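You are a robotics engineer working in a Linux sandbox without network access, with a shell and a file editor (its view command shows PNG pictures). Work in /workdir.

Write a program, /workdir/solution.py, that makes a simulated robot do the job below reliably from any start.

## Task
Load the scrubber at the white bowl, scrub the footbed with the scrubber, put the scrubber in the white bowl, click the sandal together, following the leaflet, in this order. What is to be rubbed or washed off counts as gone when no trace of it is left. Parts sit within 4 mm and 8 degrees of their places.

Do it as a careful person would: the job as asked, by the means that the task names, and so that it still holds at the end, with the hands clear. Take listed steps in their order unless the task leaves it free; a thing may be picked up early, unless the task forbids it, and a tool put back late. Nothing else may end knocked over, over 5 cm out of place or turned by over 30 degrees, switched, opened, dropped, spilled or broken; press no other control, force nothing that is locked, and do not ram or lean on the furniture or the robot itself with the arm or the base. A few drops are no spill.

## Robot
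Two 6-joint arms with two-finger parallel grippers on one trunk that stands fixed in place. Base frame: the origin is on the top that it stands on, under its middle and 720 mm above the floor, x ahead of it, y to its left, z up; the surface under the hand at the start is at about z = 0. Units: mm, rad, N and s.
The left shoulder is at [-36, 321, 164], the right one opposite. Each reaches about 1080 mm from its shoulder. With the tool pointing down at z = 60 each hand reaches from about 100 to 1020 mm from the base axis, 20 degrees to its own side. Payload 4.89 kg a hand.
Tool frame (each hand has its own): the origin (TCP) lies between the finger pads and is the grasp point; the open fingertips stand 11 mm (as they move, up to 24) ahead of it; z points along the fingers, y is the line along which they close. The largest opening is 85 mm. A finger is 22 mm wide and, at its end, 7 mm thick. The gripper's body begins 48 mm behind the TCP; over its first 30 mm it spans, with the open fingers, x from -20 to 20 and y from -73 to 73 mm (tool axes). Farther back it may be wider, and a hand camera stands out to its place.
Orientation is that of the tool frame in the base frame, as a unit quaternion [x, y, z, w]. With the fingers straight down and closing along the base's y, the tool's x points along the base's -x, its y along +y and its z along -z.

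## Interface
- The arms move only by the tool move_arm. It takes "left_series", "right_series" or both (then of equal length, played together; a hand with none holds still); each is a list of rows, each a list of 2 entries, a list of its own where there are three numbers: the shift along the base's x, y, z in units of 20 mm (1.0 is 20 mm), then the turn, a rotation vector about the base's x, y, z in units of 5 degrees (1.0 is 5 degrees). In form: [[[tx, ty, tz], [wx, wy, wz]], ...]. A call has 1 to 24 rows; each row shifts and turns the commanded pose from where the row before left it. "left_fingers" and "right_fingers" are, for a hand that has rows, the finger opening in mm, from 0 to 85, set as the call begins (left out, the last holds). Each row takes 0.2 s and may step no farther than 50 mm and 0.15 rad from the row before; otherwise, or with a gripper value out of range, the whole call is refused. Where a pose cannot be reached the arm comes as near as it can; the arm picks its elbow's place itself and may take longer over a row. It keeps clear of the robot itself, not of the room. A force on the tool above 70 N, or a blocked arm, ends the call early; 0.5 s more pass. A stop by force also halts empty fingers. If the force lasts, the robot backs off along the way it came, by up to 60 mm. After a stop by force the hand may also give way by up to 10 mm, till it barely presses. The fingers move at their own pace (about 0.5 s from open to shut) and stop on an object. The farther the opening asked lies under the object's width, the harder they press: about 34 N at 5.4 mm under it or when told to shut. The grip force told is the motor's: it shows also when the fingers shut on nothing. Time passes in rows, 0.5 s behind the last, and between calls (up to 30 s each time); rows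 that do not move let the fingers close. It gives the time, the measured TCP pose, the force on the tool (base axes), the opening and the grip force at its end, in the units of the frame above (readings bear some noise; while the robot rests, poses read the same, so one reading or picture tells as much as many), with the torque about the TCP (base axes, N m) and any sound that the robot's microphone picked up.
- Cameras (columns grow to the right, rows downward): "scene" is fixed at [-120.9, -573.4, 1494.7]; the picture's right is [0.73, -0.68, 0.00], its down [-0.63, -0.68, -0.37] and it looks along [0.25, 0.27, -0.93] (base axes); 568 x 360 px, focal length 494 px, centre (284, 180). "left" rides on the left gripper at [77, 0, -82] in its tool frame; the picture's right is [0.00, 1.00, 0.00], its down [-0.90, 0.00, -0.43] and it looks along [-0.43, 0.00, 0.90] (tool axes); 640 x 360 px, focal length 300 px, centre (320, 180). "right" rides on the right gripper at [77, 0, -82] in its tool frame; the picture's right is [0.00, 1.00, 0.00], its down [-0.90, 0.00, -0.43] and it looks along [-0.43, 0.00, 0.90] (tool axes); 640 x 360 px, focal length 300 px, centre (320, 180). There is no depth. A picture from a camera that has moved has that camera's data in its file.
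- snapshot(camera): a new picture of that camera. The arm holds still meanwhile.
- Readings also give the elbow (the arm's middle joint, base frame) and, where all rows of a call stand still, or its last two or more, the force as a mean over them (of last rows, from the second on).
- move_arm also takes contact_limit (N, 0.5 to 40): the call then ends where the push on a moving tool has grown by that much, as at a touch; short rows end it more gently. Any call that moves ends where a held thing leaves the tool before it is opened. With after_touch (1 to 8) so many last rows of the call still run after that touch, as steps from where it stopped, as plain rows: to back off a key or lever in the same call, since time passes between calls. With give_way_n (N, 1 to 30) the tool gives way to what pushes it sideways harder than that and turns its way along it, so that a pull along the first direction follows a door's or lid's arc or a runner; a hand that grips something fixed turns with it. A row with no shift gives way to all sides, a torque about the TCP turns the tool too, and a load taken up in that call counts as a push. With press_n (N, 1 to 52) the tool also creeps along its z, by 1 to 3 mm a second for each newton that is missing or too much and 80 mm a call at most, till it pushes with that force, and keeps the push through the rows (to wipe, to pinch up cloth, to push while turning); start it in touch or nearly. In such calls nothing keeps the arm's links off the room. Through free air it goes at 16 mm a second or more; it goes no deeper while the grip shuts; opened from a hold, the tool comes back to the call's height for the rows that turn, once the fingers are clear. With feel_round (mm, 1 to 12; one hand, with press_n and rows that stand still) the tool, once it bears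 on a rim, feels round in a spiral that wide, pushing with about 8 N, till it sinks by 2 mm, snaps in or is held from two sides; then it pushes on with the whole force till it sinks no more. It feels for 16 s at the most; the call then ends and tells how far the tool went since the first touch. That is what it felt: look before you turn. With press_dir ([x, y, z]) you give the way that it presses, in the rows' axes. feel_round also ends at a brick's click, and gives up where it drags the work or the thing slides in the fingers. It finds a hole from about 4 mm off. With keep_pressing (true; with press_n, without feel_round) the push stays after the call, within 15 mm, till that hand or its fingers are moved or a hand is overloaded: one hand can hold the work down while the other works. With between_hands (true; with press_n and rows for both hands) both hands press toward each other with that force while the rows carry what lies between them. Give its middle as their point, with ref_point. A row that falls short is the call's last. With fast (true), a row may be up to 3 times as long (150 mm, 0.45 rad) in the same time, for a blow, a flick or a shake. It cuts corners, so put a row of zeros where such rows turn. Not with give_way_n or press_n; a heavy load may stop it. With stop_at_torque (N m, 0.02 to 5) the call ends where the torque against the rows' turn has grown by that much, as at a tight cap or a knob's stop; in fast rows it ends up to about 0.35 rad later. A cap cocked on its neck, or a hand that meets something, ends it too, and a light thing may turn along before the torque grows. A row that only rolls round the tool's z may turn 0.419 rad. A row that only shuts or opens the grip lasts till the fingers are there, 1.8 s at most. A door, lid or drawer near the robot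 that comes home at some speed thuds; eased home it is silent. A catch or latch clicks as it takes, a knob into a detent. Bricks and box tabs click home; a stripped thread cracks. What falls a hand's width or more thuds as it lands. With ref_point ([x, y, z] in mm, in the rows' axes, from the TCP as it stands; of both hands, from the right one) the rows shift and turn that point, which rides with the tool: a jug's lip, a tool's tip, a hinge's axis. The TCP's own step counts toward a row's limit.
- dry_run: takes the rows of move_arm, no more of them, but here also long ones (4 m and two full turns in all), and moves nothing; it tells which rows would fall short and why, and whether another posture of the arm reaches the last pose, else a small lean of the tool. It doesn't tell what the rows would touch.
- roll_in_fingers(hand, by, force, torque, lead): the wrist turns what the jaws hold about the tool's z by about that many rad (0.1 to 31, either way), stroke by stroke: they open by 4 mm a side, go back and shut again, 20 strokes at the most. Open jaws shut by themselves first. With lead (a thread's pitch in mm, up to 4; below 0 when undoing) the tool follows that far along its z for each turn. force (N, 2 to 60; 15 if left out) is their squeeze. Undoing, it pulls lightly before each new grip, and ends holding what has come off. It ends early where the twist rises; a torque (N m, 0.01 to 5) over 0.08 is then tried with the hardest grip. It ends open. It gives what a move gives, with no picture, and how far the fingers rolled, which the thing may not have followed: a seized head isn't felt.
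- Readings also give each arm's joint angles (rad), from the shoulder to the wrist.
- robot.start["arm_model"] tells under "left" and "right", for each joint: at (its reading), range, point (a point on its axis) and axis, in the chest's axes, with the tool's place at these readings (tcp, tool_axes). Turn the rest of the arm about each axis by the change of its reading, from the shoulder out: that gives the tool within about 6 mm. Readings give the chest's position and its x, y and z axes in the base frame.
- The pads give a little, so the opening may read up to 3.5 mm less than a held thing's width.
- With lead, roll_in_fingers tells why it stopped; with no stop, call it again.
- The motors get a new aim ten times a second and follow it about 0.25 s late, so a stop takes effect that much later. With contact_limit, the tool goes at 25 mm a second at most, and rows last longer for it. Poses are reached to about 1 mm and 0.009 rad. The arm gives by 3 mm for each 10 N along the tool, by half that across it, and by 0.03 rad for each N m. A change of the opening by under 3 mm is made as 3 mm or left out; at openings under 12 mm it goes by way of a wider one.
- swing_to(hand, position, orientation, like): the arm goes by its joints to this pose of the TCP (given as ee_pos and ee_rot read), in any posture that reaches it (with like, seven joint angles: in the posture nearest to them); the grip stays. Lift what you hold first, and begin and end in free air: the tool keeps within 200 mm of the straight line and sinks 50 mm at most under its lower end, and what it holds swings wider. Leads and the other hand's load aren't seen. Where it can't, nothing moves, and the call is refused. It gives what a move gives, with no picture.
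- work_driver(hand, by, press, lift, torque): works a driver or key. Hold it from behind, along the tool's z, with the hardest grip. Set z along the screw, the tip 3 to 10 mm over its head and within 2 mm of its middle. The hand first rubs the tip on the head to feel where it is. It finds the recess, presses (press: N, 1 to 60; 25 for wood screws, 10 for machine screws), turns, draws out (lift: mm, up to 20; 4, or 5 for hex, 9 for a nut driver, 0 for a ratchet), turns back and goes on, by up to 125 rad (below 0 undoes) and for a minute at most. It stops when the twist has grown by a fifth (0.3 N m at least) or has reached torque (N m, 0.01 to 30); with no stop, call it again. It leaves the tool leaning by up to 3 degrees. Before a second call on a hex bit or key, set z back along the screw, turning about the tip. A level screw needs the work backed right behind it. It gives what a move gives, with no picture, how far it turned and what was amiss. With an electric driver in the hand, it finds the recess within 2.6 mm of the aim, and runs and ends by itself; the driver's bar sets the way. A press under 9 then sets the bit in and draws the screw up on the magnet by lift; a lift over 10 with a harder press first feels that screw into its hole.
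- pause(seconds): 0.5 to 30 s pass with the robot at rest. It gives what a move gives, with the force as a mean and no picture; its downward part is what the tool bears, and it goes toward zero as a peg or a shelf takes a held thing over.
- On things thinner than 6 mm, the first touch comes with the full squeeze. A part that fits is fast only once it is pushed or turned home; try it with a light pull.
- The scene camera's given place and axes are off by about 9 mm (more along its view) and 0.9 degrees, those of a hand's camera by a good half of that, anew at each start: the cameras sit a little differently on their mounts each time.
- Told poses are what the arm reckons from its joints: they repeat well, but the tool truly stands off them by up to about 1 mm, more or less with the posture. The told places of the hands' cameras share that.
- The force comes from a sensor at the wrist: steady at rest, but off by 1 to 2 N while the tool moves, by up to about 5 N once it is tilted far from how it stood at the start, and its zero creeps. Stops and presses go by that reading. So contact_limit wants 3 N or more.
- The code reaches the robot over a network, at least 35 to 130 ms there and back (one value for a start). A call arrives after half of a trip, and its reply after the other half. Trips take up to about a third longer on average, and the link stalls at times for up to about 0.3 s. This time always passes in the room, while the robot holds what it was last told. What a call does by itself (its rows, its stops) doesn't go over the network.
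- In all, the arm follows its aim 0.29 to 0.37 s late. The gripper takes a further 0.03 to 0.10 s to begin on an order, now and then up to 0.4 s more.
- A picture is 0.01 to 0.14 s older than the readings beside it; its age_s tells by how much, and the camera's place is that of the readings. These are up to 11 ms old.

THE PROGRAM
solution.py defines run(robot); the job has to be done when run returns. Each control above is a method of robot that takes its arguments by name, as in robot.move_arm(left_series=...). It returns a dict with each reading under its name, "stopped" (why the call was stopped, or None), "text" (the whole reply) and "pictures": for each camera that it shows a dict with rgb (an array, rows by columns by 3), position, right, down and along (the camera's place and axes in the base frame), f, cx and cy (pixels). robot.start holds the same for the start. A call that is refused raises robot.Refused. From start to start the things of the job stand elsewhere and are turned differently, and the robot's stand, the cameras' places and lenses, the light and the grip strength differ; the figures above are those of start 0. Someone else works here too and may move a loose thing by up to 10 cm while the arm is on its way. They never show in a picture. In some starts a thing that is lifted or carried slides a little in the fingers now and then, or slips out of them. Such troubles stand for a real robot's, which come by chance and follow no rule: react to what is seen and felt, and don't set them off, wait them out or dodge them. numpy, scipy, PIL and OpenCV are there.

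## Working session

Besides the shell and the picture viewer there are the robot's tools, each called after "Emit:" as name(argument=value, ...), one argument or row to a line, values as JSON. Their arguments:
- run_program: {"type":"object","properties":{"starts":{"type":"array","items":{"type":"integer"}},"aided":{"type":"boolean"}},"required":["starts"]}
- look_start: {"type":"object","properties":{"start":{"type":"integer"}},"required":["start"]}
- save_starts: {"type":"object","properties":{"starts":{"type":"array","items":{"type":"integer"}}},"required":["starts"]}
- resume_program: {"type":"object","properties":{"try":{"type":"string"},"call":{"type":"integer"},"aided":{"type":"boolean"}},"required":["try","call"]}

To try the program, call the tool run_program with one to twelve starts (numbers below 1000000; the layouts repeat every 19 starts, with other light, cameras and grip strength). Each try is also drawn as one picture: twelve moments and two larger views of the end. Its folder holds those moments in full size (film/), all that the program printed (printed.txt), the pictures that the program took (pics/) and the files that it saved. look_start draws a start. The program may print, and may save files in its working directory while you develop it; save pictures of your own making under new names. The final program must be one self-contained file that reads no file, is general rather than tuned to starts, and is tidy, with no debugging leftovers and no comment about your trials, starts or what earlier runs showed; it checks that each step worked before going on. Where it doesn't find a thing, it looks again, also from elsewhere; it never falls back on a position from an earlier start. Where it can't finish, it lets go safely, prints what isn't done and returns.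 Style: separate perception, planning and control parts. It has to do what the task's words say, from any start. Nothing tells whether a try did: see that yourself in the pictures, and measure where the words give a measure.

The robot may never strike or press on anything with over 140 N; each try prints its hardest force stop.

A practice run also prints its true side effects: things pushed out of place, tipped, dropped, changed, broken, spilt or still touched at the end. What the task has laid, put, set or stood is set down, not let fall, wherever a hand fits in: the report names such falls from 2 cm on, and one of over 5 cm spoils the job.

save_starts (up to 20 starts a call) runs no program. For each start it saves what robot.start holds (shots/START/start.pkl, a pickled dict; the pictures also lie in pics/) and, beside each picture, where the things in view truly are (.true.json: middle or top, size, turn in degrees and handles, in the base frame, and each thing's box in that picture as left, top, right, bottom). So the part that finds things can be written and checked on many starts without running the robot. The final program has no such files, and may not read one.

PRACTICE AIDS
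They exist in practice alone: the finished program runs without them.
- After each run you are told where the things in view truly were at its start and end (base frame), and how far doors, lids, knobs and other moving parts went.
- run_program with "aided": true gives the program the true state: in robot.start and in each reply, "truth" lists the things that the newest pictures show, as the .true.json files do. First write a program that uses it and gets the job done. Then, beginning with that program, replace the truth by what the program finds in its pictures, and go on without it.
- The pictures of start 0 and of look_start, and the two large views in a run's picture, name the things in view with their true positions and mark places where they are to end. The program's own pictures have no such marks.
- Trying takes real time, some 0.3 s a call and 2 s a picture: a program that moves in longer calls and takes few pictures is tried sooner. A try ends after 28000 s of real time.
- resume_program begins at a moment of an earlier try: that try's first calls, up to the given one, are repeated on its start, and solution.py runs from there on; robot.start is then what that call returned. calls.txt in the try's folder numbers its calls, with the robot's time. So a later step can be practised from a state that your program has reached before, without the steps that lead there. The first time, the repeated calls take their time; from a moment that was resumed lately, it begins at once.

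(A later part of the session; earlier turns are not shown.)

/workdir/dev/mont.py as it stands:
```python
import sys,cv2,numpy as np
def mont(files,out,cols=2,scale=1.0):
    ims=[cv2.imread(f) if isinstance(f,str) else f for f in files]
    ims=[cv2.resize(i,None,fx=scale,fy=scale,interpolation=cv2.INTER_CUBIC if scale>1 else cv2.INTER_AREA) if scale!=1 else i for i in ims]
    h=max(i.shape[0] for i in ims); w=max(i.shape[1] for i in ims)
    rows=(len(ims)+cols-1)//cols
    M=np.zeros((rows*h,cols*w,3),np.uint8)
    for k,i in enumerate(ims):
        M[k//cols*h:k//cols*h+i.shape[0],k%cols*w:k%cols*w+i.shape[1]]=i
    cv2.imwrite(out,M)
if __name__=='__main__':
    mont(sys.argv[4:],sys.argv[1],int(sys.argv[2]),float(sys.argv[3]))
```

```bash
cd /workdir; cat src/d_planning.py src/e_control.py
```

```text
# ======================================================================================
# Planning
# ======================================================================================

WRIST_BACK, WRIST_LINK, WRIST_ASIDE, ARM_LENGTH, WRIST_RADIUS = 242.0, 100.0, 127.0, 813.0, 62.0
ROW_SHIFT, ROW_TURN = 42.0, 8.0
BOX_MARGINS = np.array([0, 0, 0.5, 0.5, 2, 2, 4, 4, 4, 4, 6, 5, 5])
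NO_WAY = np.inf


class Reach:
    """The geometry of one arm: which tool poses suit it, and smooth ways between them."""

    def __init__(self, base, sign):
        self.base, self.sign = np.asarray(base, float), sign

    def wrist(self, position, direction):
        """The wrist's centre, the normal of the arm's plane and the axis of the last but one joint."""
        centre = position - WRIST_BACK * direction
        out = centre - self.base
        aside = np.degrees(np.arcsin(min(1.0, WRIST_ASIDE / np.hypot(out[0], out[1]))))
        normal = turn(Z, bearing(out) + self.sign * aside)[:3, 1]
        return centre, normal, unit(np.cross(direction, normal))

    def joints(self, pose):
        centre, normal, axis = self.wrist(pose[:3, 3], pose[:3, 2])
        bend = centre - WRIST_LINK * axis
        return np.array([centre, bend, bend + self.sign * WRIST_ASIDE * normal])

    def roll(self, pose):
        """The angle of the last joint: zero with the camera toward the arm's base."""
        axis = self.wrist(pose[:3, 3], pose[:3, 2])[2]
        return np.degrees(np.arctan2(pose[:3, 1] @ axis, -pose[:3, 0] @ axis))

    def pose(self, position, direction, roll):
        axis = self.wrist(position, direction)[2]
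        return pose_of(np.c_[-axis, np.cross(axis, direction), direction], position) @ turn(Z, roll)

    def strain(self, pose):
        """A cost for the arm's posture at this pose."""
        centre, normal, _ = self.wrist(pose[:3, 3], pose[:3, 2])
        roll, out = abs(self.roll(pose)), np.linalg.norm((pose[:3, 3] - self.base)[:2])
        if (roll > 168 or abs(normal @ pose[:3, 2]) > 0.93 or np.linalg.norm((centre - self.base)[:2]) < 150
                or np.linalg.norm(self.joints(pose)[2] - self.base) > ARM_LENGTH - 7):
            return NO_WAY
        return roll / 200 + max(0, roll - 140) / 15 + tilt_of(pose @ DOWN) / 30 + max(0, 265 - out) / 30

    def within(self, pose):
        """The pose, drawn toward the arm's base if the arm is too short for it."""
        for _ in range(5):
            out = self.joints(pose)[2] - self.base
            pose = shift(-max(0.0, np.linalg.norm(out) - ARM_LENGTH) * unit(out * (1, 1, 0))) @ pose
        return pose

    def between(self, start, end):
        """Poses that swing round the arm's base from one pose to the other, without the first."""
        def spread(pose):
            out = pose[:3, 3] - self.base
            lean = rotation_between(np.eye(4), swing(-Z, pose[:3, 2]))
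            return np.r_[np.hypot(out[0], out[1]), bearing(out), out[2], self.roll(pose), lean]

        def poses(count):
            return [self.pose(self.base + turn(Z, around)[:3, :3] @ (out, 0, up),
                              -nudged(np.eye(4), np.r_[0, 0, 0, lean])[:3, 2], roll)
                    for out, around, up, roll, *lean in np.linspace(spread(start), spread(end), count + 1)]

        rough = poses(12)
        far, turned = 12 * np.max([gap(a, b) for a, b in zip(rough, rough[1:])], axis=0)
        return poses(int(max(far / ROW_SHIFT, turned / ROW_TURN)) + 1)[1:]


def straight(start, end, step=ROW_SHIFT):
    far, turned = gap(start, end)
    count = int(max(far / step, turned / ROW_TURN)) + 1
    whole = np.r_[end[:3, 3] - start[:3, 3], rotation_between(start, end)]
    return [nudged(start, whole * k / count) for k in range(1, count + 1)]


def lowest(pose, opening, load=None):
    """The height of the lowest point of the hand and of the points of its load."""
    boxes = hand_boxes(opening)
    heights = np.minimum(boxes[:, 0] * pose[2, :3], boxes[:, 1] * pose[2, :3]).sum(axis=1) + pose[2, 3]
    return min((heights - BOX_MARGINS).min(), NO_WAY if load is None else carry(pose, load)[:, 2].min())


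def hand_clearance(pose, opening, obstacles):
    """How far the hand stays from the table and the points, up to 25 mm."""
    local = carry(inverse(pose), obstacles)
    near = local[(np.abs(local[:, :2]) < (130, 110)).all(axis=1) & (local[:, 2] < 50)][:, None]
    boxes = hand_boxes(opening)
    distances = np.maximum(boxes[:, 0] - near, near - boxes[:, 1]).max(axis=2) - BOX_MARGINS
    return min(distances.min(initial=25), lowest(pose, opening))


def clearance(reach, pose, opening, obstacles):
    """The same for the hand and the wrist together."""
    joints = reach.joints(pose)
    high = obstacles[obstacles[:, 2] > joints[:, 2].min() - WRIST_RADIUS - 25]
    to_wrist = np.linalg.norm(high[:, None] - joints, axis=2) - WRIST_RADIUS
    return min(hand_clearance(pose, opening, obstacles), to_wrist.min(initial=25), joints[:, 2].min() - WRIST_RADIUS - 20)


def route(reach, start, end, opening, obstacles, load=None, least_height=0.0):
    """The lowest clear way up, across and down from one pose to another."""
    if max(gap(start, end)) < 3:
        return [end]
    tall = obstacles[obstacles[:, 2] > 45]
    tree = KDTree(tall)

    def is_free(pose):
        return (lowest(pose, opening, load) > 62 and clearance(reach, pose, opening, tall) > 10
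                and (load is None or tree.query(carry(pose, load), distance_upper_bound=15)[0].min() > 14))

    for height in np.arange(max(least_height, min(start[2, 3], end[2, 3])), 520, 15.0).tolist() + [520.0]:
        first, last = (at_height(pose, max(height, pose[2, 3])) for pose in (start, end))
        across = reach.between(first, last)
        if all(is_free(pose) for pose in [first] + across):
            break
    way = straight(start, first) + across + straight(last, end)
    return [pose for before, pose in zip([start] + way, way) if max(gap(before, pose)) > 0.01] or [end]


def viewpoint(target, distance, yaw, slant):
    """The tool pose whose camera looks at the target, slanted from straight down toward the fingers."""
    hand = hand_pose((0, 0, 0), yaw, 25.45 - slant)
    camera = hand @ MOUNT
    return pose_of(hand, np.asarray(target) - distance * camera[:3, 2] - camera[:3, 3])


def stood_back(tool, back, height):
    """The tool pose raised and moved toward its camera's side, for a view of what it is to work on."""
    return shift(back * unit(tool[:3, 0] * (1, 1, 0)) + height * Z) @ tool


def viewpoints(reach, target, distance, obstacles, aside=0.0):
    """Clear poses that look at the target from different sides, or past a load in the hand."""
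    facing = bearing(target - reach.base)
    angles = (0, 20), (75, 20), (-75, 20), (0, 0), (125, 15), (-125, 15), (50, 40), (-50, 40), (40, -10), (-40, -10)
    for farther, (turned, slant) in itertools.product((0, 60), angles):
        pose = viewpoint(target, distance + farther, facing + turned, slant) @ shift(0, np.copysign(aside, turned), 0)
        if reach.strain(pose) < NO_WAY and clearance(reach, pose, FULL_OPENING, obstacles) > 12:
            yield pose


# --- Grips ----------------------------------------------------------------------------

Grip = dataclasses.make_dataclass("Grip", ["tool", "width", "opening", "release", "cost", "squash"], eq=False)
Transfer = collections.namedtuple("Transfer", "cost grip pose approach goal")
APPROACH = 70.0
SPARE_TABLE = ((210, 300), (-230, 130))


def grips(frame, width, leans, cost=0.0, squash=0.0, play=9.0):
    """Grips whose fingertips meet at the frame's origin and close along its y.

    The jaws come with much or little room to spare, and open by the play to let go.
    """
    return [Grip(frame @ hand_pose((0, 0, 9 * abs(np.sin(np.radians(lean)))), yaw, lean) @ shift(0, 0, -fingertip(width)),
                 width, width + spare, width + play, cost + abs(lean) / 20 + (spare < 10), squash)
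            for lean in leans for yaw in (0, 180) for spare in (16, 8)]


def leg_grips(strap, y, z, slope, depths):
    """Grips on a leg of a lying strap that can also stand it on its feet."""
    found = []
    for spin, side, depth, lean in itertools.product(strap.alike, (1, -1), depths, (56.5, 48)):
        frame = spin @ shift(side * (strap.width / 2 - depth), y, z) @ turn(X, slope) @ turn(Y, side * lean)
        found += grips(frame, 9.5, (0,), (depth != depths[0]) + (lean < 50), 0.3, 18.0)
    return found


def across_x(z):
    return shift(0, 0, z) @ turn(Z, 90)


SLIGHT, STEEP = (0, 10, -10, 20, -20), (0, 20, -20, 45, -45)

# Grips that can bring a thing to its goal, and further ones that can only lay it ready for those.
FINAL_GRIPS = {
    GREEN_PAD: grips(across_x(2.5), 34, SLIGHT),
    ORANGE_PAD: grips(across_x(2.5), 38, SLIGHT),
    BLUE_PAD: grips(across_x(2.5), 38, SLIGHT),
    FOOTBED: grips(shift(-34, 0, 2.8), 52, (0, 15, -15, 25, -25, 35, -35), squash=0.13),
    NARROW_STRAP: grips(across_x(28), 28, (0,), 0.0, 0.14) + grips(across_x(28), 28, (12, -12), 1.0, 0.14),
    WIDE_STRAP: grips(across_x(41), 42, (0,), 0.0, 0.12) + grips(across_x(41), 42, (12, -12), 1.0, 0.12),
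    BUCKLE: grips(across_x(2.2), 32, SLIGHT) + grips(shift(0, 0, 2.2), 30, SLIGHT, 0.3),
    SCRUBBER: [grip for lean in (-30, -40, 30, 40) for grip in
               grips(shift(0, 0, 68) @ turn(Y, lean) @ shift(0, 0, -20), 24.6, (0,), abs(lean) / 20 + (lean > 0))[:1]],
}
HELPING_GRIPS = {
    GREEN_PAD: grips(across_x(2.5), 34, STEEP) + grips(shift(0, 0, 2.5), 54, STEEP),
    ORANGE_PAD: grips(across_x(2.5), 38, STEEP) + grips(shift(0, 0, 2.5), 30, STEEP),
    BLUE_PAD: grips(across_x(2.5), 38, STEEP),
    FOOTBED: FINAL_GRIPS[FOOTBED],
    NARROW_STRAP: FINAL_GRIPS[NARROW_STRAP] + leg_grips(NARROW_STRAP, 49.3, 13, 7, (10,)),
    WIDE_STRAP: FINAL_GRIPS[WIDE_STRAP] + leg_grips(WIDE_STRAP, 42.2, 15, 2, (14, 10)),
    BUCKLE: [grip for face in (np.eye(4), shift(0, 0, 10) @ FLIP) for grip in
             grips(face @ across_x(2.2), 32, STEEP) + grips(face @ shift(0, 0, 2.2), 30, STEEP)],
    SCRUBBER: [grip for lean in (0, 30, 55, -55) for grip in
               grips(shift(0, 0, 68) @ turn(Y, lean) @ shift(0, 0, -8), 24.6, (0,), abs(lean) / 30)],
}


def variants(thing, pose):
    """The poses that the thing has just as well."""
    spins = [turn(Z, yaw) for yaw in range(0, 360, 15)] if thing.round else [np.eye(4)]
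    return [pose @ alike @ spin for alike in thing.alike for spin in spins
            if not (thing.round and alike[0, 0] < 0)]


def crowding(reach, tool, approach, openings, obstacles):
    """A cost for how tight it is at the tool pose and on the way to it."""
    room = min(clearance(reach, tool, opening, obstacles) for opening in openings)
    for back in (8, 20, 40, APPROACH):
        if room > 0.3:
            room = min(room, clearance(reach, shift(back * approach) @ tool, openings[0], obstacles))
    return NO_WAY if room <= 0.3 else max(0.0, 2.2 - room)


def transfers(reach, thing, pose, options, goals, here, there):
    """Ways to take the thing and bring it to one of the (cost, pose) goals, the cheapest first.

    The points here and there are what is in the way at the two ends.
    """
    skin, found = carry(pose, thing.skin), []
    here = here[np.linalg.norm(here - pose[:3, 3], axis=1) < 420]
    for grip in options:
        openings, picks = (grip.opening, grip.width), []
        for variant in variants(thing, pose):
            tool = variant @ grip.tool
            if tool[2, 2] < -0.6:
                picks.append((reach.strain(tool), variant, tool))
        taken = []
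        for strain, variant, tool in sorted(picks, key=lambda entry: entry[0]):
            approach = unit(-tool[:3, 2] + (variant[:3, 2] if variant[2, 2] > 0.8 else Z))
            if strain < NO_WAY and len(taken) < 5 and clearance(reach, tool, openings[0], skin) > 0.3:
                cost = strain + crowding(reach, tool, approach, openings, here)
                taken += [(cost, variant, approach)] * int(cost < NO_WAY)
        if not taken:
            continue
        puts = sorted(((cost + reach.strain(goal @ grip.tool), k) for k, (cost, goal) in enumerate(goals)))
        given = []
        for cost, k in puts[:60]:
            if cost < NO_WAY and len(given) < 3:
                tool = goals[k][1] @ grip.tool
                cost += max(crowding(reach, tool, way, (grip.release, grip.width), there) for way in (Z, -tool[:3, 2]))
                given += [(cost, goals[k][1])] * int(cost < NO_WAY)
        found += [Transfer(grip.cost + take + give, grip, variant, approach, goal)
                  for take, variant, approach in taken for give, goal in given]
    return sorted(found, key=lambda transfer: transfer.cost)


def free_places(thing, board, obstacles, rests):
    """Goals on the board or the table from which the thing can be taken again, with a cost for little room."""
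    outline_points, grip, goals = thing.skin[::len(thing.skin) // 150 + 1], FINAL_GRIPS[thing][0], []
    on_board = carry(board, grid(np.arange(-120, 121, 24), np.arange(-84, 101, 24), BOARD_TOP).reshape(-1, 3))
    on_table = grid(*[np.arange(low, high + 1, 30) for low, high in SPARE_TABLE]).reshape(-1, 3)
    for spots, extra in ((on_board, 0.0), (on_table, 0.5)):
        standing = obstacles[obstacles[:, 2] > spots[0, 2] + 3]
        tree, few = KDTree(standing[:, :2]), standing[::3]
        for spot, yaw, rest in itertools.product(spots, range(0, 360, 30), rests):
            goal = shift(spot) @ turn(Z, yaw) @ rest
            points = carry(goal, outline_points)
            if spot[2] > 0 and (np.abs(carry(inverse(board), points)[:, :2]) > BOARD_HALF - 5).any():
                continue
            room = tree.query(points[:, :2], distance_upper_bound=40)[0].min()
            if room > 12 and (rest[2, 2] < 0.5 or hand_clearance(goal @ grip.tool, grip.opening, few) > 2):
                goals.append((extra + max(0.0, 35 - room) / 8, goal))
    return goals


# --- Scrubbing ------------------------------------------------------------------------

SCRUB_END, SCRUB_SIDE, SCRUB_ADVANCE = 99.0, 14.0, 4.5


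def strokes(start, end):
    """Points on the footbed for crosswise strokes that advance from one x to another."""
    count = int(abs(end - start) / SCRUB_ADVANCE) + 1
    xs = np.r_[[start] * 4, np.linspace(start, end, 2 * count + 1), [end] * 4]
    return [(x, SCRUB_SIDE * (0, 1, 0, -1)[k % 4], FOOTBED_TOP) for k, x in enumerate(xs)]


# ======================================================================================
# Control
# ======================================================================================

SQUEEZE, LEAST_HOLD = 7.5, 1.8
GIVE_PER_NEWTON = 0.3


class Setback(Exception):
    """A step did not work; it can be tried again."""


class OutOfReach(Setback):
    """The arm fell short of a pose."""


class Dropped(Setback):
    """A thing has left the fingers at a pose."""

    def __init__(self, thing, pose):
        super().__init__(f"the {thing.name} slipped out of the fingers")
        self.thing, self.pose = thing, pose


class Unfinished(Exception):
    """A step keeps failing."""


def rows_through(start, poses):
    return [[((b[:3, 3] - a[:3, 3]) / 20).tolist(), (rotation_between(a, b) / 5).tolist()]
            for a, b in zip([start] + poses, poses)]


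def blend(a, b, share):
    return nudged(a, share * np.r_[b[:3, 3] - a[:3, 3], rotation_between(a, b)])


class Arm:
    """One arm with its hand and camera."""

    def __init__(self, robot, side):
        self.robot, self.side, self.camera = robot, side, Camera()
        base = np.add(robot.start["chest position"], robot.start["arm_model"][side]["point"][0])
        self.reach = Reach(base, 1 if side == "left" else -1)
        self.load = self.grip = self.in_hand = None
        self.snapped = False
        self.offset = np.zeros(6)
        self.take_readings(robot.start)
        self.pose = self.reading

    def take_readings(self, reply):
        self.reading = pose_of(Rotation.from_quat(reply[self.side + "_ee_rot"]).as_matrix(), reply[self.side + "_ee_pos"])
        self.opening, self.squeeze = reply[self.side + "_grip_width"], reply[self.side + "_gripper_force"]
        self.force = np.array(reply[self.side + "_contact_force"])

    def call(self, poses, fingers=None, **options):
        """Plays up to 24 rows; returns why the call was stopped, if it was."""
        options[self.side + "_series"] = rows_through(self.pose, poses)
        if fingers is not None:
            options[self.side + "_fingers"] = float(np.clip(fingers, 0, FULL_OPENING))
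        try:
            reply = self.robot.move_arm(**options)
        except self.robot.Refused as refusal:
            raise Setback(f"a move was refused: {refusal}") from refusal
        self.take_readings(reply)
        self.snapped |= "snap" in reply["text"] or "click" in reply["text"]
        measured = nudged(self.reading, self.offset)
        arrived = not reply["stopped"] and "press_n" not in options and max(gap(measured, poses[-1])) < 1.5
        self.pose = blend(poses[-1], measured, 0.3) if arrived else measured
        if self.load and self.squeeze < LEAST_HOLD:
            lost, self.load = self.load, None
            raise Dropped(lost, self.pose @ self.in_hand)
        return reply["stopped"]

    def move(self, poses, fingers=None, resumes=8, **options):
        """Follows the poses; returns whether a touch ended the move.

        A stop for a lost load is a false alarm while the fingers still press, and the move then goes on.
        """
        poses = [self.reach.within(pose) for pose in poses]
        poses = [step for a, b in zip([self.pose] + poses, poses) for step in straight(a, b, ROW_SHIFT + 4)]
        for first in range(0, len(poses), 24):
            part = poses[first:first + 24]
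            stopped = self.call(part, fingers if first == 0 else None, **options)
            alarm = stopped and "left the tool" in stopped
            if alarm and resumes:
                nearest = np.argmin([max(gap(self.pose, pose)) for pose in part])
                return self.move(poses[first + nearest:], None, resumes - 1, **options)
            if stopped and not alarm and "contact_limit" in options:
                return True
            if stopped:
                raise Setback(f"the {self.side} arm was stopped: {stopped}")
            if "press_n" not in options and max(gap(self.pose, part[-1])) > 6:
                raise OutOfReach(f"the {self.side} arm fell short")
        return False

    def line(self, end, step=ROW_SHIFT):
        self.move(straight(self.pose, end, step))

    def feel(self, end, limit=4.0):
        """Goes slowly toward the pose; returns whether it touched something on the way."""
        return self.move(straight(self.pose, end, 5.0), contact_limit=limit)

    def press(self, force, rows=6):
        """Pushes down with the force and eases off again; returns the pose under the push."""
        idle = self.force[2]
        self.move([self.pose] * rows, press_n=force, press_dir=[0, 0, -1])
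        reached = self.pose
        for _ in range(3):
            if self.force[2] - idle > 2:
                self.call(straight(self.pose, raised(self.pose, GIVE_PER_NEWTON * (self.force[2] - idle)), 3.0))
                self.pose = nudged(self.reading, self.offset)
        return reached

    def set_fingers(self, opening):
        """Moves the fingers and waits till they are there or press on something."""
        self.move([self.pose] * 4, opening)
        for _ in range(2):
            if self.opening < opening - 1.5 or (self.opening > opening + 1.5 and self.squeeze < LEAST_HOLD):
                self.move([self.pose] * 3)

    def hold(self, thing, grip, pose):
        """Notes that the fingers have closed on a thing that was at the pose; they centre it."""
        in_hand = inverse(self.pose) @ pose
        self.in_hand = shift(0, inverse(grip.tool)[1, 3] - in_hand[1, 3], 0) @ in_hand
        self.load, self.grip = thing, grip

    def let_go(self):
        self.load = None
        self.set_fingers(self.grip.release)

    def swivel(self):
        """By how much the load has turned in the fingers."""
        return angle_between(self.in_hand[:3, 2], inverse(self.grip.tool)[:3, 2])

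    def look(self):
        """Takes a picture; its place is also the best reading of the tool's pose."""
        self.move([self.pose])
        view = View(self.camera, self.robot.snapshot(camera=self.side)["pictures"][self.side], self.opening)
        self.offset = np.r_[view.tool[:3, 3] - self.reading[:3, 3], rotation_between(self.reading, view.tool)]
        self.pose = pose_of(view.tool, blend(self.pose, view.tool, 0.6)[:3, 3])
        view.held = self.load and (self.load, self.in_hand)
        return view

    def can_reach(self, pose):
        """Asks the robot whether the hand can come down to the pose, and a little farther."""
        above = at_height(pose, max(pose[2, 3], 200))
        start = at_height(self.pose, max(self.pose[2, 3], 200))
        way = self.reach.between(start, above)
        way = [start] + way[:-1][::len(way) // 18 + 1] + [above, blend(above, pose, 0.6)]
        way = [self.reach.within(step) for step in way] + [pose, self.reach.within(raised(pose, -10))]
        try:
            reply = self.robot.dry_run(**{self.side + "_series": rows_through(self.pose, way)})
        except self.robot.Refused:
            return False
        return "would fall short" not in reply["text"]
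```

```bash
cd /workdir; cat src/f_job.py
```

```text
PARKED = {"left": hand_pose((330, 280, 420)), "right": hand_pose((120, -220, 700))}

# The first look round: for each picture the spot on the table, the distance, the yaw and the slant.
SURVEY = {
    "right": [((380, -390), 340, 0, 0), ((380, -370), 300, -90, 20), ((390, -350), 300, 0, 30),
              ((400, -330), 300, 45, 40), ((370, -340), 300, 100, 15), ((280, -90), 330, 90, 25),
              ((270, -70), 330, 0, 5)],
    "left": [((290, 200), 380, 0, 5), ((300, 170), 330, -60, 30), ((280, -80), 350, 0, 5),
             ((380, -200), 300, -150, 15), ((340, -300), 300, -90, 35), ((340, -300), 320, 0, 15),
             ((340, -280), 300, 80, 10)],
}

# For each part: how deep it engages, the push that takes it home, whether it clicks there, and the
# offsets along and across the sole at which it is tried.
Fitting = collections.namedtuple("Fitting", "depth push clicks probes")
ROUND_ABOUT = [(0, 0), (0, 0), (0, 0), (0, 1.2), (0, -1.2), (1.2, 0), (-1.2, 0)]
FITTINGS = {**dict.fromkeys(PADS, Fitting(10, 8, False, ROUND_ABOUT)),
            FOOTBED: Fitting(8, 4, False, [(0, 0), (0, 0), (1.5, 0), (-1.5, 0)]),
            **dict.fromkeys(STRAPS, Fitting(8, 26, True, ROUND_ABOUT)), BUCKLE: Fitting(6, 26, True, ROUND_ABOUT)}
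LEAST_PASSES, MOST_PASSES = 2, 5


def trace(*words):
    pass


class Job:
    """The steps of the job, each checked and tried again where it fails."""

    def __init__(self, robot):
        self.arms = {side: Arm(robot, side) for side in ("left", "right")}
        self.arm = self.arms["left"]
        self.scene = Scene()
        self.scrubber_home, self.passes, self.doubts = None, 0, []
        self.probes = {part: itertools.cycle(fitting.probes) for part, fitting in FITTINGS.items()}

    def steps(self):
        mounts = [(f"put the {part.name} in", functools.partial(self.mount, part))
                  for part in (*PADS, FOOTBED, *STRAPS, BUCKLE)]
        return [("look round", self.survey), ("load the scrubber and scrub the footbed", self.clean),
                ("put the scrubber in the white bowl", self.put_scrubber_away), *mounts,
                ("look the sandal over", self.inspect)]

    def attempt(self, step, tries=8):
        for count in range(tries):
            try:
                if count:
                    self.back_off()
                return step()
            except Setback as setback:
                print("Setback:", setback)
                if isinstance(setback, Dropped):
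                    self.scene.lose(setback.thing, setback.pose)
        raise Unfinished("a step keeps failing")

    def finish(self):
        """Sets down whatever is still held and takes the hands away."""
        for side, arm in self.arms.items():
            for step in (self.put_aside, self.lower_and_let_go):
                if arm.load:
                    with contextlib.suppress(Unfinished):
                        self.attempt(lambda: (self.use(side), arm.load and step()), 2)
        with contextlib.suppress(Unfinished):
            self.attempt(self.park, 2)

    # --- Moving about -----------------------------------------------------------------

    def park(self):
        self.travel(at_height(self.arm.pose, max(self.arm.pose[2, 3], 260)))
        self.travel(PARKED[self.arm.side], FULL_OPENING)

    def use(self, side):
        """Parks the other arm, so that this one has the table to itself."""
        if self.arm.side != side:
            self.park()
            self.arm = self.arms[side]

    def travel(self, end, fingers=None):
        """Goes to the pose above all that stands on the table; empty fingers are set on the way."""
        arm, scene = self.arm, self.scene
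        load, fingers = (carry(arm.in_hand, arm.load.skin[::3]), None) if arm.load else (None, fingers)
        if max(gap(arm.pose, end)) < 1 and (fingers is None or abs(fingers - arm.opening) < 2):
            return
        obstacles = np.vstack([scene.obstacles(arm.load), [(0, 0, 50)]])
        opening = max(arm.opening, fingers or 0)
        try:
            arm.move(route(arm.reach, arm.pose, end, opening, obstacles, load), fingers)
        except OutOfReach:
            arm.move(route(arm.reach, arm.pose, end, opening, obstacles, load, 330.0))

    def back_off(self):
        arm = self.arm
        if arm.pose[2, 3] < 160:
            arm.call(straight(arm.pose, arm.reach.within(raised(arm.pose, 50)), 15.0))

    # --- Looking ----------------------------------------------------------------------

    def look_round(self, side):
        self.use(side)
        views = []
        for spot, distance, yaw, slant in SURVEY[side]:
            self.travel(viewpoint((*spot, 10), distance, yaw, slant), FULL_OPENING)
            views.append(self.arm.look())
        return views

    def look_at(self, spot, distance, count):
        """Pictures of a spot from different sides."""
        arm, views = self.arm, []
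        ends = viewpoints(arm.reach, spot, distance, self.scene.obstacles(arm.load), 130.0 if arm.load else 0.0)
        for end in filter(arm.can_reach, ends):
            self.travel(end, FULL_OPENING)
            views.append(arm.look())
            if len(views) == count:
                break
        return views

    def survey(self):
        scene, views, spots = self.scene, {}, []
        for side in ("right", "left"):
            views[side] = self.look_round(side)
            spots.append(calibrate(self.arm.camera, views[side]))
        scene.clutter = standing_clutter(np.vstack(spots))
        scene.find(CUP, views["right"], ((200, 480), (-720, -200)))
        for thing in (SOLE, FOOTBED, *PADS, *STRAPS, BUCKLE, BOWL, SCRUBBER):
            scene.find(thing, views["left" if thing in (BOWL, SCRUBBER) else "right"])
        lying = self.known(FOOTBED)
        scene.poses[BOARD] = shift(*lying[:2, 3], 0) @ turn(Z, bearing(lying[:3, 0])) @ BOARD_IN_FOOTBED
        loose = scene.obstacles(CUP, BOARD)[len(scene.clutter):]
        scene.clutter = scene.clutter[KDTree(loose).query(scene.clutter)[0] > 12]

    def known(self, thing):
        if thing not in self.scene.poses:
            self.look_for(thing)
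        return self.scene.poses[thing]

    def look_for(self, thing):
        """Finds a thing that is not where it was: first near that place, then on the whole table."""
        arm, scene = self.arm, self.scene
        last = scene.poses.get(thing, scene.fallen.get(thing))
        if last is not None:
            spot = carry(last, thing.middle) * (1, 1, 0)
            views = self.look_at(spot, 330, 4)
            if views and scene.find(thing, views, [(at - 160, at + 160) for at in spot[:2]]):
                return
        for side in [arm.side] + [side for side in self.arms if side != arm.side]:
            if not self.arms[side].load and scene.find(thing, self.look_round(side)):
                self.use(arm.side)
                return
        self.use(arm.side)
        raise Setback(f"the {thing.name} is not to be seen")

    def confirm(self, thing, views, leeway=RESTING, support=0.5):
        """Corrects a thing's pose, searching for it if need be; tells whether it was still about there."""
        believed = self.scene.poses[thing]
        if not self.scene.follow(thing, views, leeway, support):
            self.look_for(thing)
        away, turned = misfit(thing, self.scene.poses[thing], believed)
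        if away > 6 or turned > 8:
            print(f"The {thing.name} is not where it was.")
        return away <= 6 and turned <= 8

    def look_with_load(self):
        """Takes a picture and corrects from it how the load sits in the hand."""
        arm = self.arm
        view = arm.look()
        fit = fit_in_hand(arm.load, view, arm.in_hand, arm.grip.squash)
        trace("in hand", arm.load.name, fit)
        if is_clear(fit, 0.45):
            arm.in_hand = fit.pose
            view.held = arm.load, arm.in_hand
        return view

    # --- Taking and putting -----------------------------------------------------------

    def choose(self, thing, options, goals, sides, there):
        """The best transfer that an arm can carry out, or None."""
        for side in sides:
            arm, answers = self.arms[side], {}
            found = transfers(arm.reach, thing, self.scene.poses[thing], options, goals,
                              self.scene.obstacles(thing), there)
            if found:
                self.use(side)
            for transfer in found[:40]:
                for tool in (transfer.pose @ transfer.grip.tool, transfer.goal @ transfer.grip.tool):
                    key = tool.round(1).tobytes()
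                    if key not in answers:
                        answers[key] = arm.can_reach(tool)
                    if not answers[key]:
                        break
                else:
                    return transfer
        return None

    def take(self, thing, transfer):
        """Takes the thing; returns False if it turns out to have been moved."""
        arm, scene, grip = self.arm, self.scene, transfer.grip
        hover, opening = shift(APPROACH * transfer.approach) @ transfer.pose @ grip.tool, grip.opening
        self.travel(hover, opening)
        if not self.confirm(thing, [arm.look()]):
            return False
        self.travel(hover, opening)
        pose = min(variants(thing, scene.poses[thing]), key=lambda variant: gap(variant, transfer.pose)[1])
        tool = pose @ grip.tool
        arm.line(shift(45 * transfer.approach) @ tool)
        if not arm.feel(tool) or gap(arm.pose, tool)[0] < 2:
            arm.set_fingers(grip.width - SQUEEZE)
        trace("grip", thing.name, tool, gap(arm.pose, tool)[0], arm.opening, arm.squeeze, arm.force)
        if arm.squeeze < LEAST_HOLD or arm.opening > grip.width + 3:
            arm.set_fingers(opening)
            arm.line(hover, 20.0)
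            self.look_for(thing)
            raise Setback(f"the fingers did not close on the {thing.name}")
        arm.hold(thing, grip, pose)
        arm.move([raised(arm.pose, height) for height in (3, 8, 16, 28, 45)])
        self.look_with_load()
        return True

    def fetch(self, thing, plan_goals, sides):
        """Ends with the thing in a hand that can bring it to a goal; lays it ready first if need be."""
        for side, arm in self.arms.items():
            if arm.load:
                self.use(side)
                if arm.load is thing and arm.grip in FINAL_GRIPS[thing] and arm.swivel() < 15:
                    return
                self.put_aside()
        for _ in range(5):
            self.known(thing)
            goals, there = plan_goals()
            transfer = self.choose(thing, FINAL_GRIPS[thing], goals, sides, there)
            if transfer is None:
                self.lay_ready(thing, sides)
            elif self.take(thing, transfer):
                return
        raise Setback(f"the {thing.name} could not be taken")

    def places_for(self, thing, rests):
        """Goals at which a thing can wait for a better grip."""
        scene = self.scene
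        if thing is SCRUBBER:
            return [(0.0, shift(self.scrubber_home) @ turn(Z, yaw)) for yaw in range(0, 360, 15)]
        return free_places(thing, scene.poses[BOARD], scene.obstacles(thing), rests)

    def lay_ready(self, thing, sides):
        """Stands a thing that lies badly on a free place; one that is upside down goes on its edge first."""
        there = self.scene.obstacles(thing)
        rests = thing.rests[:1] if tilt_of(self.scene.poses[thing]) < 125 else \
            [rest for rest in thing.rests if abs(rest[2, 2]) < 0.5]
        transfer = self.choose(thing, HELPING_GRIPS[thing], self.places_for(thing, rests), sides, there)
        if transfer is None:
            self.look_for(thing)
            raise Setback(f"there is no way to take the {thing.name}")
        if self.take(thing, transfer):
            self.set_down(transfer.goal)

    def put_aside(self):
        """Sets the load down on a free place."""
        arm, thing = self.arm, self.arm.load
        obstacles, ranked = self.scene.obstacles(thing), []
        for cost, goal in self.places_for(thing, thing.rests[:1]):
            ranked.append((cost + arm.reach.strain(goal @ inverse(arm.in_hand)), goal))
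        for cost, goal in sorted(ranked, key=lambda entry: entry[0])[:60]:
            tool = goal @ inverse(arm.in_hand)
            if cost < NO_WAY and clearance(arm.reach, tool, arm.grip.release, obstacles) > 0 and arm.can_reach(tool):
                return self.set_down(goal)
        return self.lower_and_let_go()

    def lower_and_let_go(self):
        arm, thing = self.arm, self.arm.load
        arm.feel(at_height(arm.pose, 10), 3.0)
        arm.let_go()
        self.scene.lose(thing, arm.pose @ arm.in_hand)
        arm.line(raised(arm.pose, 60), 15.0)

    def set_down(self, goal, margin=14):
        """Lowers the load to the goal, feeling its way over the last part, and lets go."""
        arm, thing = self.arm, self.arm.load
        self.travel(raised(goal, margin + 16) @ inverse(arm.in_hand))
        self.look_with_load()
        tool = goal @ inverse(arm.in_hand)
        arm.line(raised(tool, margin))
        arm.feel(raised(tool, -8), 3.0)
        trace("set down", thing.name, arm.pose[2, 3] - tool[2, 3], arm.force)
        if arm.pose[2, 3] > tool[2, 3] + 9:
            raise Setback(f"the {thing.name} met something on its way down")
        self.scene.place(thing, at_height(arm.pose @ arm.in_hand, goal[2, 3]))
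        arm.let_go()
        arm.move([arm.pose @ shift(0, 0, -far) for far in (5, 12, 22, 35, 50, 65)])

    # --- Scrubbing --------------------------------------------------------------------

    def upright_tools(self, place):
        """The tool poses that hold the scrubber upright at a place, the easiest first."""
        arm, obstacles = self.arm, self.scene.obstacles(SCRUBBER)
        tools = [shift(place) @ turn(Z, yaw) @ inverse(arm.in_hand) for yaw in range(0, 360, 15)]
        costs = [arm.reach.strain(tool) + gap(tool, arm.pose)[1] / 200 for tool in tools]
        return [tools[k] for k in np.argsort(costs)
                if costs[k] < NO_WAY and clearance(arm.reach, tools[k], arm.grip.release, obstacles) > 0.3]

    def over_bowl(self):
        """Brings the scrubber over the bowl; returns the pose at which it stands on the bowl's floor."""
        arm, scene = self.arm, self.scene
        for _ in range(3):
            floor = np.r_[self.known(BOWL)[:2, 3], BOWL_FLOOR]
            tool = next(filter(arm.can_reach, self.upright_tools(floor)), None)
            if tool is None:
                self.put_aside()
                break
            goal = tool @ arm.in_hand
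            self.travel(stood_back(tool, 35, 85))
            if self.confirm(BOWL, [self.look_with_load()], (4, 4, 0.1, 0.02, 0.02, 0.02)):
                return pose_of(goal, np.r_[scene.poses[BOWL][:2, 3], BOWL_FLOOR])
        raise Setback("the scrubber could not be brought to the bowl")

    def load_scrubber(self):
        arm = self.arm
        tool = self.over_bowl() @ inverse(arm.in_hand)
        self.travel(raised(tool, 72))
        arm.feel(raised(tool, -6), 3.0)
        trace("dip", arm.pose[2, 3] - tool[2, 3])
        if arm.pose[2, 3] > tool[2, 3] + 9:
            raise Setback("the scrubber did not reach the bottom of the bowl")
        soaking, dripping = [arm.pose] * 6, [raised(tool, 45)] * 6
        arm.move(soaking + straight(arm.pose, dripping[0], 10.0) + dripping + straight(dripping[0], raised(tool, 75), 15.0))

    def scrubbing_goals(self):
        """Upright scrubber poses at the footbed's far end, the better the more its strokes follow the jaws."""
        footbed = self.known(FOOTBED)
        ends = carry(footbed, [(x, 0, FOOTBED_TOP) for x in (-SCRUB_END, SCRUB_END)])
        far = max(ends, key=lambda end: np.linalg.norm(end - self.arms["left"].reach.base))
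        level = pose_of(turn(Z, bearing(footbed[:3, 0])), far)
        goals = [(abs(off) / 20, level @ turn(Z, yaw + off)) for yaw in (0, 180) for off in (0, 10, -10, 20, -20)]
        return goals, self.scene.obstacles(SCRUBBER)

    def scrub(self, start, end):
        """One pass of crosswise strokes along the footbed."""
        arm, scene = self.arm, self.scene
        goals = sorted(self.scrubbing_goals()[0], key=lambda goal: goal[0] + arm.reach.strain(goal[1] @ arm.grip.tool))
        goal = next((goal for _, goal in goals if arm.can_reach(goal @ arm.grip.tool)), None)
        if goal is None:
            self.put_aside()
            raise Setback("the footbed is out of reach with this grip")

        def tool_at(point):
            return pose_of(goal, carry(scene.poses[FOOTBED], point)) @ inverse(arm.in_hand)

        points = strokes(start, end)
        self.travel(stood_back(tool_at((0, 0, FOOTBED_TOP)), 70, 100))
        if not self.confirm(FOOTBED, [self.look_with_load()], (4, 4, 0.3, 0.1, 0.1, 3)):
            raise Setback("the footbed was moved")
        first = tool_at(points[0])
        self.travel(raised(first, 14))
        if not arm.feel(raised(first, -10), 3.0):
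            raise Setback("the scrubber did not touch the footbed")
        trace("touch", arm.pose[2, 3] - first[2, 3])
        for k in range(0, len(points), 24):
            arm.move([at_height(tool_at(point), arm.pose[2, 3]) for point in points[k:k + 24]],
                     press_n=5, press_dir=[0, 0, -1])
        trace("scrub", arm.pose[:3, 3], arm.force)
        arm.line(raised(arm.pose, 40), 15.0)
        self.look_with_load()

    def looks_clean(self):
        """Whether pictures from two sides show the whole footbed and no dirt on it."""
        self.use("right")
        views = self.look_at(carry(self.known(FOOTBED), (0, 0, FOOTBED_TOP)), 230, 2)
        self.confirm(FOOTBED, views)
        spots, seen = dirt_spots(views, self.scene.poses[FOOTBED])
        trace("dirt", len(spots), seen * 100, *([spots.mean(axis=0)] if len(spots) else []))
        return len(spots) < 4 and seen > 0.95

    def clean(self):
        """Loads the scrubber and scrubs, two times at least, till the pictures show no dirt."""
        if self.scrubber_home is None:
            self.scrubber_home = self.known(SCRUBBER)[:3, 3] * (1, 1, 0)
        while self.passes < LEAST_PASSES or not self.looks_clean():
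            if self.passes == MOST_PASSES:
                self.doubts.append("get the last marks off the footbed")
                return
            self.fetch(SCRUBBER, self.scrubbing_goals, ["left"])
            self.load_scrubber()
            way = (-1) ** self.passes
            self.scrub(-way * SCRUB_END, way * SCRUB_END)
            self.passes += 1

    def put_scrubber_away(self):
        def goals():
            floor = shift(*self.known(BOWL)[:2, 3], BOWL_FLOOR)
            return [(0.0, floor @ turn(Z, yaw)) for yaw in range(0, 360, 15)], self.scene.obstacles(SCRUBBER)

        def is_in_bowl():
            self.use("left")
            views = self.look_at(self.known(BOWL)[:3, 3], 330, 1)
            return any(shows_in_bowl(view, self.scene.poses[BOWL]) for view in views)

        if not self.arms["left"].load and is_in_bowl():
            return
        self.fetch(SCRUBBER, goals, ["left"])
        self.set_down(self.over_bowl(), 66)
        if not is_in_bowl():
            self.scene.lose(SCRUBBER, self.scene.poses[SCRUBBER])
            raise Setback("the scrubber does not show in the bowl")

    # --- Assembly ---------------------------------------------------------------------

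    def seats(self, part):
        seat = self.known(SOLE) @ SEATS[part][0]
        return [seat @ alike for alike in part.alike if alike[2, 2] > 0]

    def mount(self, part):
        scene = self.scene

        def goals():
            seats, there = self.seats(part), scene.obstacles(part)
            return [(0.0, seat) for seat in seats], there[np.linalg.norm(there - seats[0][:3, 3], axis=1) > 75]

        if part is NARROW_STRAP and not self.arm.load and tilt_of(self.known(WIDE_STRAP)) > 45:
            self.lay_ready(WIDE_STRAP, ["right", "left"])
        self.fetch(part, goals, ["left", "right"] if part is FOOTBED else ["right", "left"])
        self.insert(part)
        self.check_seat(part)

    def seat_tool(self, part):
        """The tool pose that has the held part in its seat."""
        arm = self.arm
        tools = [seat @ inverse(arm.in_hand) for seat in self.seats(part)]
        return min(tools, key=lambda tool: arm.reach.strain(tool) + gap(tool, arm.pose)[1] / 100)

    def line_up(self, part):
        """Locates the sole from both sides of the held part; ends with that part just above its seat."""
        views = []
        for along in (55, -55):
            tool = self.seat_tool(part)
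            self.travel(shift(along * unit(tool[:3, 1] * (1, 1, 0))) @ raised(tool, 65))
            views.append(self.look_with_load())
        if self.confirm(SOLE, views, FLAT):
            self.travel(raised(self.seat_tool(part), FITTINGS[part].depth + 16))
            if self.confirm(SOLE, [self.arm.look()], UNMOVED, 0.32):
                return
        raise Setback("the sole was moved")

    def insert(self, part):
        """Pushes the held part home and lets go; if it does not go in, sets it down for a new grip."""
        arm, scene, fitting = self.arm, self.scene, FITTINGS[part]
        for _ in range(2 if arm.can_reach(self.seat_tool(part)) else 0):
            self.line_up(part)
            tool = shift(scene.poses[SOLE][:3, :2] @ next(self.probes[part])) @ self.seat_tool(part)
            self.travel(raised(tool, fitting.depth + 16))
            arm.line(raised(tool, fitting.depth + 12), 5.0)
            arm.snapped = False
            arm.feel(raised(tool, -6))
            trace("felt", (arm.pose[:3, 3] - tool[:3, 3]) @ scene.poses[SOLE][:3, :3], arm.force, arm.snapped)
            reached = arm.press(fitting.push)
            trace("pressed", (reached[:3, 3] - tool[:3, 3]) @ scene.poses[SOLE][:3, :3], arm.force, arm.snapped)
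            if arm.snapped or (not fitting.clicks and reached[2, 3] < tool[2, 3] + 4):
                scene.place(part, tool @ arm.in_hand)
                arm.let_go()
                arm.move([raised(arm.pose, height) for height in (5, 12, 22, 45, 75)])
                return
            arm.line(raised(tool, fitting.depth + 16), 6.0)
        if part is FOOTBED:
            self.lower_and_let_go()
        else:
            self.put_aside()
        raise Setback(f"the {part.name} did not go home")

    def sits(self, part, views, slack=1.0):
        """Whether the views show the part within 4 mm and 8 degrees of its seat, times the slack."""
        seen = self.scene.follow(part, views, support=0.3)
        away, turned = misfit(part, self.scene.poses[part], self.seats(part)[0])
        trace("seated", part.name, seen, away, turned)
        return seen and away < 4 * slack and turned < 8 * slack

    def look_at_sandal(self):
        """Pictures of the sandal from three sides, taken anew if it has been moved."""
        for _ in range(2):
            views = self.look_at(carry(self.known(SOLE), (0, 0, SOLE_TOP)), 260, 3)
            if self.confirm(SOLE, views, FLAT, 0.42):
                break
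        return views

    def check_seat(self, part):
        """Looks whether the part sits in its seat now that the hand has let go, and again if in doubt."""
        scene, views = self.scene, [self.arm.look()]
        scene.follow(SOLE, views, FLAT)
        if not self.sits(part, views):
            views = self.look_at_sandal()
            scene.place(part, min(self.seats(part), key=lambda seat: gap(seat, scene.poses[part])[1]))
            if not self.sits(part, views, 2.0 if FITTINGS[part].clicks else 1.0):
                scene.lose(part, scene.poses[part])
                raise Setback(f"the {part.name} does not sit in its seat")
        scene.mounted.append(part)

    def inspect(self):
        """A last look at the sandal, with the hands clear of it."""
        views = self.look_at_sandal()
        self.doubts += [f"seat the {part.name}" for part in (FOOTBED, *STRAPS, BUCKLE) if not self.sits(part, views)]


def run(robot):
    job = Job(robot)
    steps = job.steps()
    try:
        while steps:
            job.attempt(steps[0][1])
            print("Done:", steps.pop(0)[0])
    except Exception as error:
        print("Giving up:", repr(error))
    job.finish()
    undone = job.doubts + [name for name, _ in steps]
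    print("Not done: " + "; ".join(undone) if undone else "The job is done.")
```

```bash
cd /workdir; cat dev/rep.py dev/cases.py dev/ed.py dev/replay.py; ls runs/022; grep -v "^.*follow" runs/022/132/log.txt | tail -32 | cut -c1-200
```

```text
import pickle,sys,glob
sys.path.insert(0,'/workdir/dev')
import numpy as np
def load(n,s=None):
    d=sorted(glob.glob(f'/workdir/runs/{int(n):03d}_start{"*" if s is None else s}'))[0]
    return pickle.load(open(d+'/replies.pkl','rb'))
if __name__=='__main__':
    n,_,s=sys.argv[1].partition(':')
    st,log=load(n,s or None)
    for k in range(int(sys.argv[2]),min(len(log),int(sys.argv[3]))+1):
        name,kw,d=log[k-1]
        side='left' if 'left_series' in kw else 'right'
        if name=='move_arm':
            print(k,name,len(kw[side+'_series']),{a:b for a,b in kw.items() if 'series' not in a},d[side+'_ee_pos'],'F',d[side+'_contact_force'],'w',d[side+'_grip_width'],d[side+'_gripper_force'],d['stopped'])
        elif name=='dry_run': print(k,name,d['text'][:400])
        else: print(k,name)
def views(n,s=None):
    """all views of a recorded run, with calibrated cameras"""
    import lib
    st,log=load(n,s); cams={h:lib.Camera() for h in('left','right')}; W=[]; op={h:st[h+'_grip_width'] for h in cams}
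    for k,(name,kw,d) in enumerate(log):
        if name=='snapshot':
            h=kw['camera']; v=lib.View(cams[h],d['pictures'][h],op[h]); v.hand=h; v.call=k+1; v.truth={t['name']:t for t in d.get('truth',[]) or []}; W.append(v)
        elif 'left_grip_width' in d: op={h:d[h+'_grip_width'] for h in cams}
    import os
    f=f'/workdir/dev/cal_{n}_{s}.pkl'
    if not os.path.exists(f):
        for h in cams: lib.calibrate(cams[h],[w for w in W if w.hand==h][:7])
        pickle.dump({h:(c.correction,c.grey) for h,c in cams.items()},open(f,'wb'))
    for h,c in pickle.load(open(f,'rb')).items(): cams[h].correction,cams[h].grey=c
    return W
import sys,pickle; sys.path.insert(0,'/workdir/dev')
from data import *; import rep, lib
from devrun import fmt
BY={t.name:t for t in (*TN,CUP,BOARD)}
def cases(n,s):
    W=rep.views(n,s)
    for c in pickle.load(open(f'/workdir/dev/cases_{n}_{s}.pkl','rb')):
        sc=Scene(); sc.poses={BY[k]:p for k,p in c['poses'].items()}; sc.mounted=[BY[k] for k in c['mounted']]
        V=[]
        for i,h in c['views']:
            v=copy.copy(W[i]); v.held=h and (BY[h[0]],h[1]); v.i=i; V.append(v)
        c.update(scene=sc,V=V,T=BY[c['thing']]); yield c
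def sub(p,a,b):
    p={'G':'src/a_geometry.py','M':'src/b_models.py','P':'src/c_perception.py','L':'src/d_planning.py','C':'src/e_control.py','J':'src/f_job.py'}.get(p,p)
    s=open(p).read(); assert s.count(a)==1,(p,a,s.count(a)); open(p,'w').write(s.replace(a,b))
def between(p,a,b,new):
    """replaces from the start of a up to (not including) b"""
    p={'G':'src/a_geometry.py','M':'src/b_models.py','P':'src/c_perception.py','L':'src/d_planning.py','C':'src/e_control.py','J':'src/f_job.py'}.get(p,p)
    s=open(p).read(); assert s.count(a)==1,(p,a,s.count(a)); i=s.index(a); j=s.index(b,i+1) if b else len(s); open(p,'w').write(s[:i]+new+s[j:])
"""replays recorded replies into a version of the program and dumps the perception cases"""
import sys,pickle,importlib; sys.path.insert(0,'/workdir/dev')
import rep, numpy as np
class End(BaseException): pass
class R:
    class Refused(Exception): pass
    def __init__(s,n,st): s.start,s.log=rep.load(n,st); s.k=0
    def __getattr__(s,name):
        def f(**kw):
            if s.k>=len(s.log) or s.log[s.k][0]!=name: print('diverged',s.k,name); raise End
            s.k+=1; return s.log[s.k-1][2]
        return f
if __name__=='__main__':
    n=int(sys.argv[1]); L=importlib.import_module(f'lib{n:03d}'); L.print=lambda *a:None
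    o={k:getattr(L.Scene,k) for k in('follow','find')}
    for st in sys.argv[2:]:
        r=R(n,int(st)); cases=[]; ids={id(d['pictures'][kw['camera']]['rgb']):i for i,(kw,d) in enumerate((kw,d) for nm,kw,d in r.log if nm=='snapshot')}
        for k in o:
            def g(self,thing,views,*a,k=k,**kw):
                c=dict(kind=k,thing=thing.name,views=[(ids[id(v.rgb)],v.held and (v.held[0].name,v.held[1])) for v in views],args=a,poses={t.name:p for t,p in self.poses.items()},mounted=[t.name for t in self.mounted],call=r.k)
                c['ok']=o[k](self,thing,views,*a,**kw); c['after']=self.poses.get(thing); cases.append(c); return c['ok']
            setattr(L.Scene,k,g)
        try: L.run(r)
        except End: pass
        pickle.dump(cases,open(f'/workdir/dev/cases_{n}_{st}.pkl','wb')); print(st,len(cases),r.k,len(r.log))ls: cannot access 'runs/022': No such file or directory
grep: runs/022/132/log.txt: No such file or directory
```

```bash
cd /workdir; ls runs | tail -12; grep -v "follow" runs/022_start132/log.txt | tail -22 | cut -c1-200; cat dev/data.py | head -60
```

```text
021_start116
021_start117
021_start118
022_start119
022_start122
022_start123
022_start126
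022_start127
022_start128
022_start130
022_start131
022_start132
121/28  PRINT Setback: there is no way to take the scrubber
137/32  find scrubber True [sup 0.80 n315 (337.4 23.3 17.5 | -165.5 85.9 -22.4)] moved 0.4 5.1
137/32  PRINT Setback: there is no way to take the scrubber
153/36  find scrubber True [sup 0.78 n315 (337.4 23.4 17.8 | -128.5 83.8 14.8)] moved 0.3 3.8
153/36  PRINT Setback: there is no way to take the scrubber
169/40  find scrubber True [sup 0.77 n315 (337.6 23.4 16.3 | -115.8 84.3 27.5)] moved 1.5 1.4
169/40  PRINT Setback: there is no way to take the scrubber
185/44  find scrubber True [sup 0.75 n318 (337.2 23.4 17.5 | -138.0 85.0 5.1)] moved 1.2 2.2
185/44  PRINT Setback: there is no way to take the scrubber
201/48  find scrubber True [sup 0.79 n316 (337.4 23.5 17.8 | -134.8 84.4 8.6)] moved 0.4 0.7
201/48  PRINT Setback: there is no way to take the scrubber
201/48  Traceback (most recent call last):
  File "/workdir/dev/lib.py", line 1844, in run
    job.attempt(steps[0][1])
    ~~~~~~~~~~~^^^^^^^^^^^^^
  File "/workdir/dev/lib.py", line 1394, in attempt
    raise Unfinished("a step keeps failing")
lib.Unfinished: a step keeps failing

201/48  PRINT Giving up: Unfinished('a step keeps failing')
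203/48  PRINT Not done: load the scrubber and scrub the footbed; put the scrubber in the white bowl
203/48  real 407.0 cpu 22.9
import pickle,sys,glob,time,os
sys.path.insert(0,'/workdir/dev')
from lib import *
from mont import mont
def load(s,recal=False):
    V=pickle.load(open(sorted(glob.glob(f'/workdir/runs/01[1-4]_start{s}/views.pkl'))[-1],'rb'))
    cams={h:Camera() for h in('left','right')}; W=[]
    for v in V:
        if v['tag']=='gripper': continue
        w=View(cams[v['hand']],v['pic'],v['opening']); w.tag=v['tag']; w.hand=v['hand']; W.append(w)
    f=f'/workdir/dev/cal_{s}.pkl'
    if recal or not os.path.exists(f):
        pts={h:calibrate(cams[h],[w for w in W if w.hand==h and w.tag=='survey']) for h in cams}
        pickle.dump({h:(cams[h].correction,cams[h].grey,pts[h]) for h in cams},open(f,'wb'))
    C=pickle.load(open(f,'rb'))
    for h in cams: cams[h].correction,cams[h].grey,cams[h].pts=C[h]
    return W,V[-1]['truth'],cams
def draw(view,shapes,pose,clear=None,s=3,pad=12,reach=3,size=None):
    clear=view.clear() if clear is None else clear
    px=view.project(carry(pose,shapes[0].corners)); lo=np.maximum(px.min(0)-pad,0).astype(int); hi=np.minimum(px.max(0)+pad,[640,360]).astype(int)
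    if (hi-lo).min()<5: return np.zeros((10,10,3),np.uint8)
    if size: s=min(size[0]/(hi-lo)[0],size[1]/(hi-lo)[1])
    im=cv2.resize((255*(view.rgb[lo[1]:hi[1],lo[0]:hi[0],::-1]/255)**.7).astype(np.uint8),None,fx=s,fy=s,interpolation=cv2.INTER_CUBIC)
    for sh in shapes:
        P,p,n=outline(view,sh,pose,clear)
        if not len(p): continue
        o,w=find_edges(view,sh.look,p,n,reach)
        for a,b,c,d in zip(p,n,o,w):
            q=lambda z:tuple(int(k) for k in ((z-lo+.5)*s-.5).round())
            if d>.3: cv2.line(im,q(a),q(a+b*c),(0,255,0),1)
            cv2.circle(im,q(a),1,(0,0,255) if d>.3 else (255,0,255),-1)
    return im
TN={GREEN_PAD:'green ball pad',ORANGE_PAD:'orange arch pad',BLUE_PAD:'blue heel pad',NARROW_STRAP:'narrow strap',WIDE_STRAP:'wide strap',BUCKLE:'silver buckle',FOOTBED:'footbed',SOLE:'black sandal sole',SCRUBBER:'scrubber',BOWL:'white bowl'}
```

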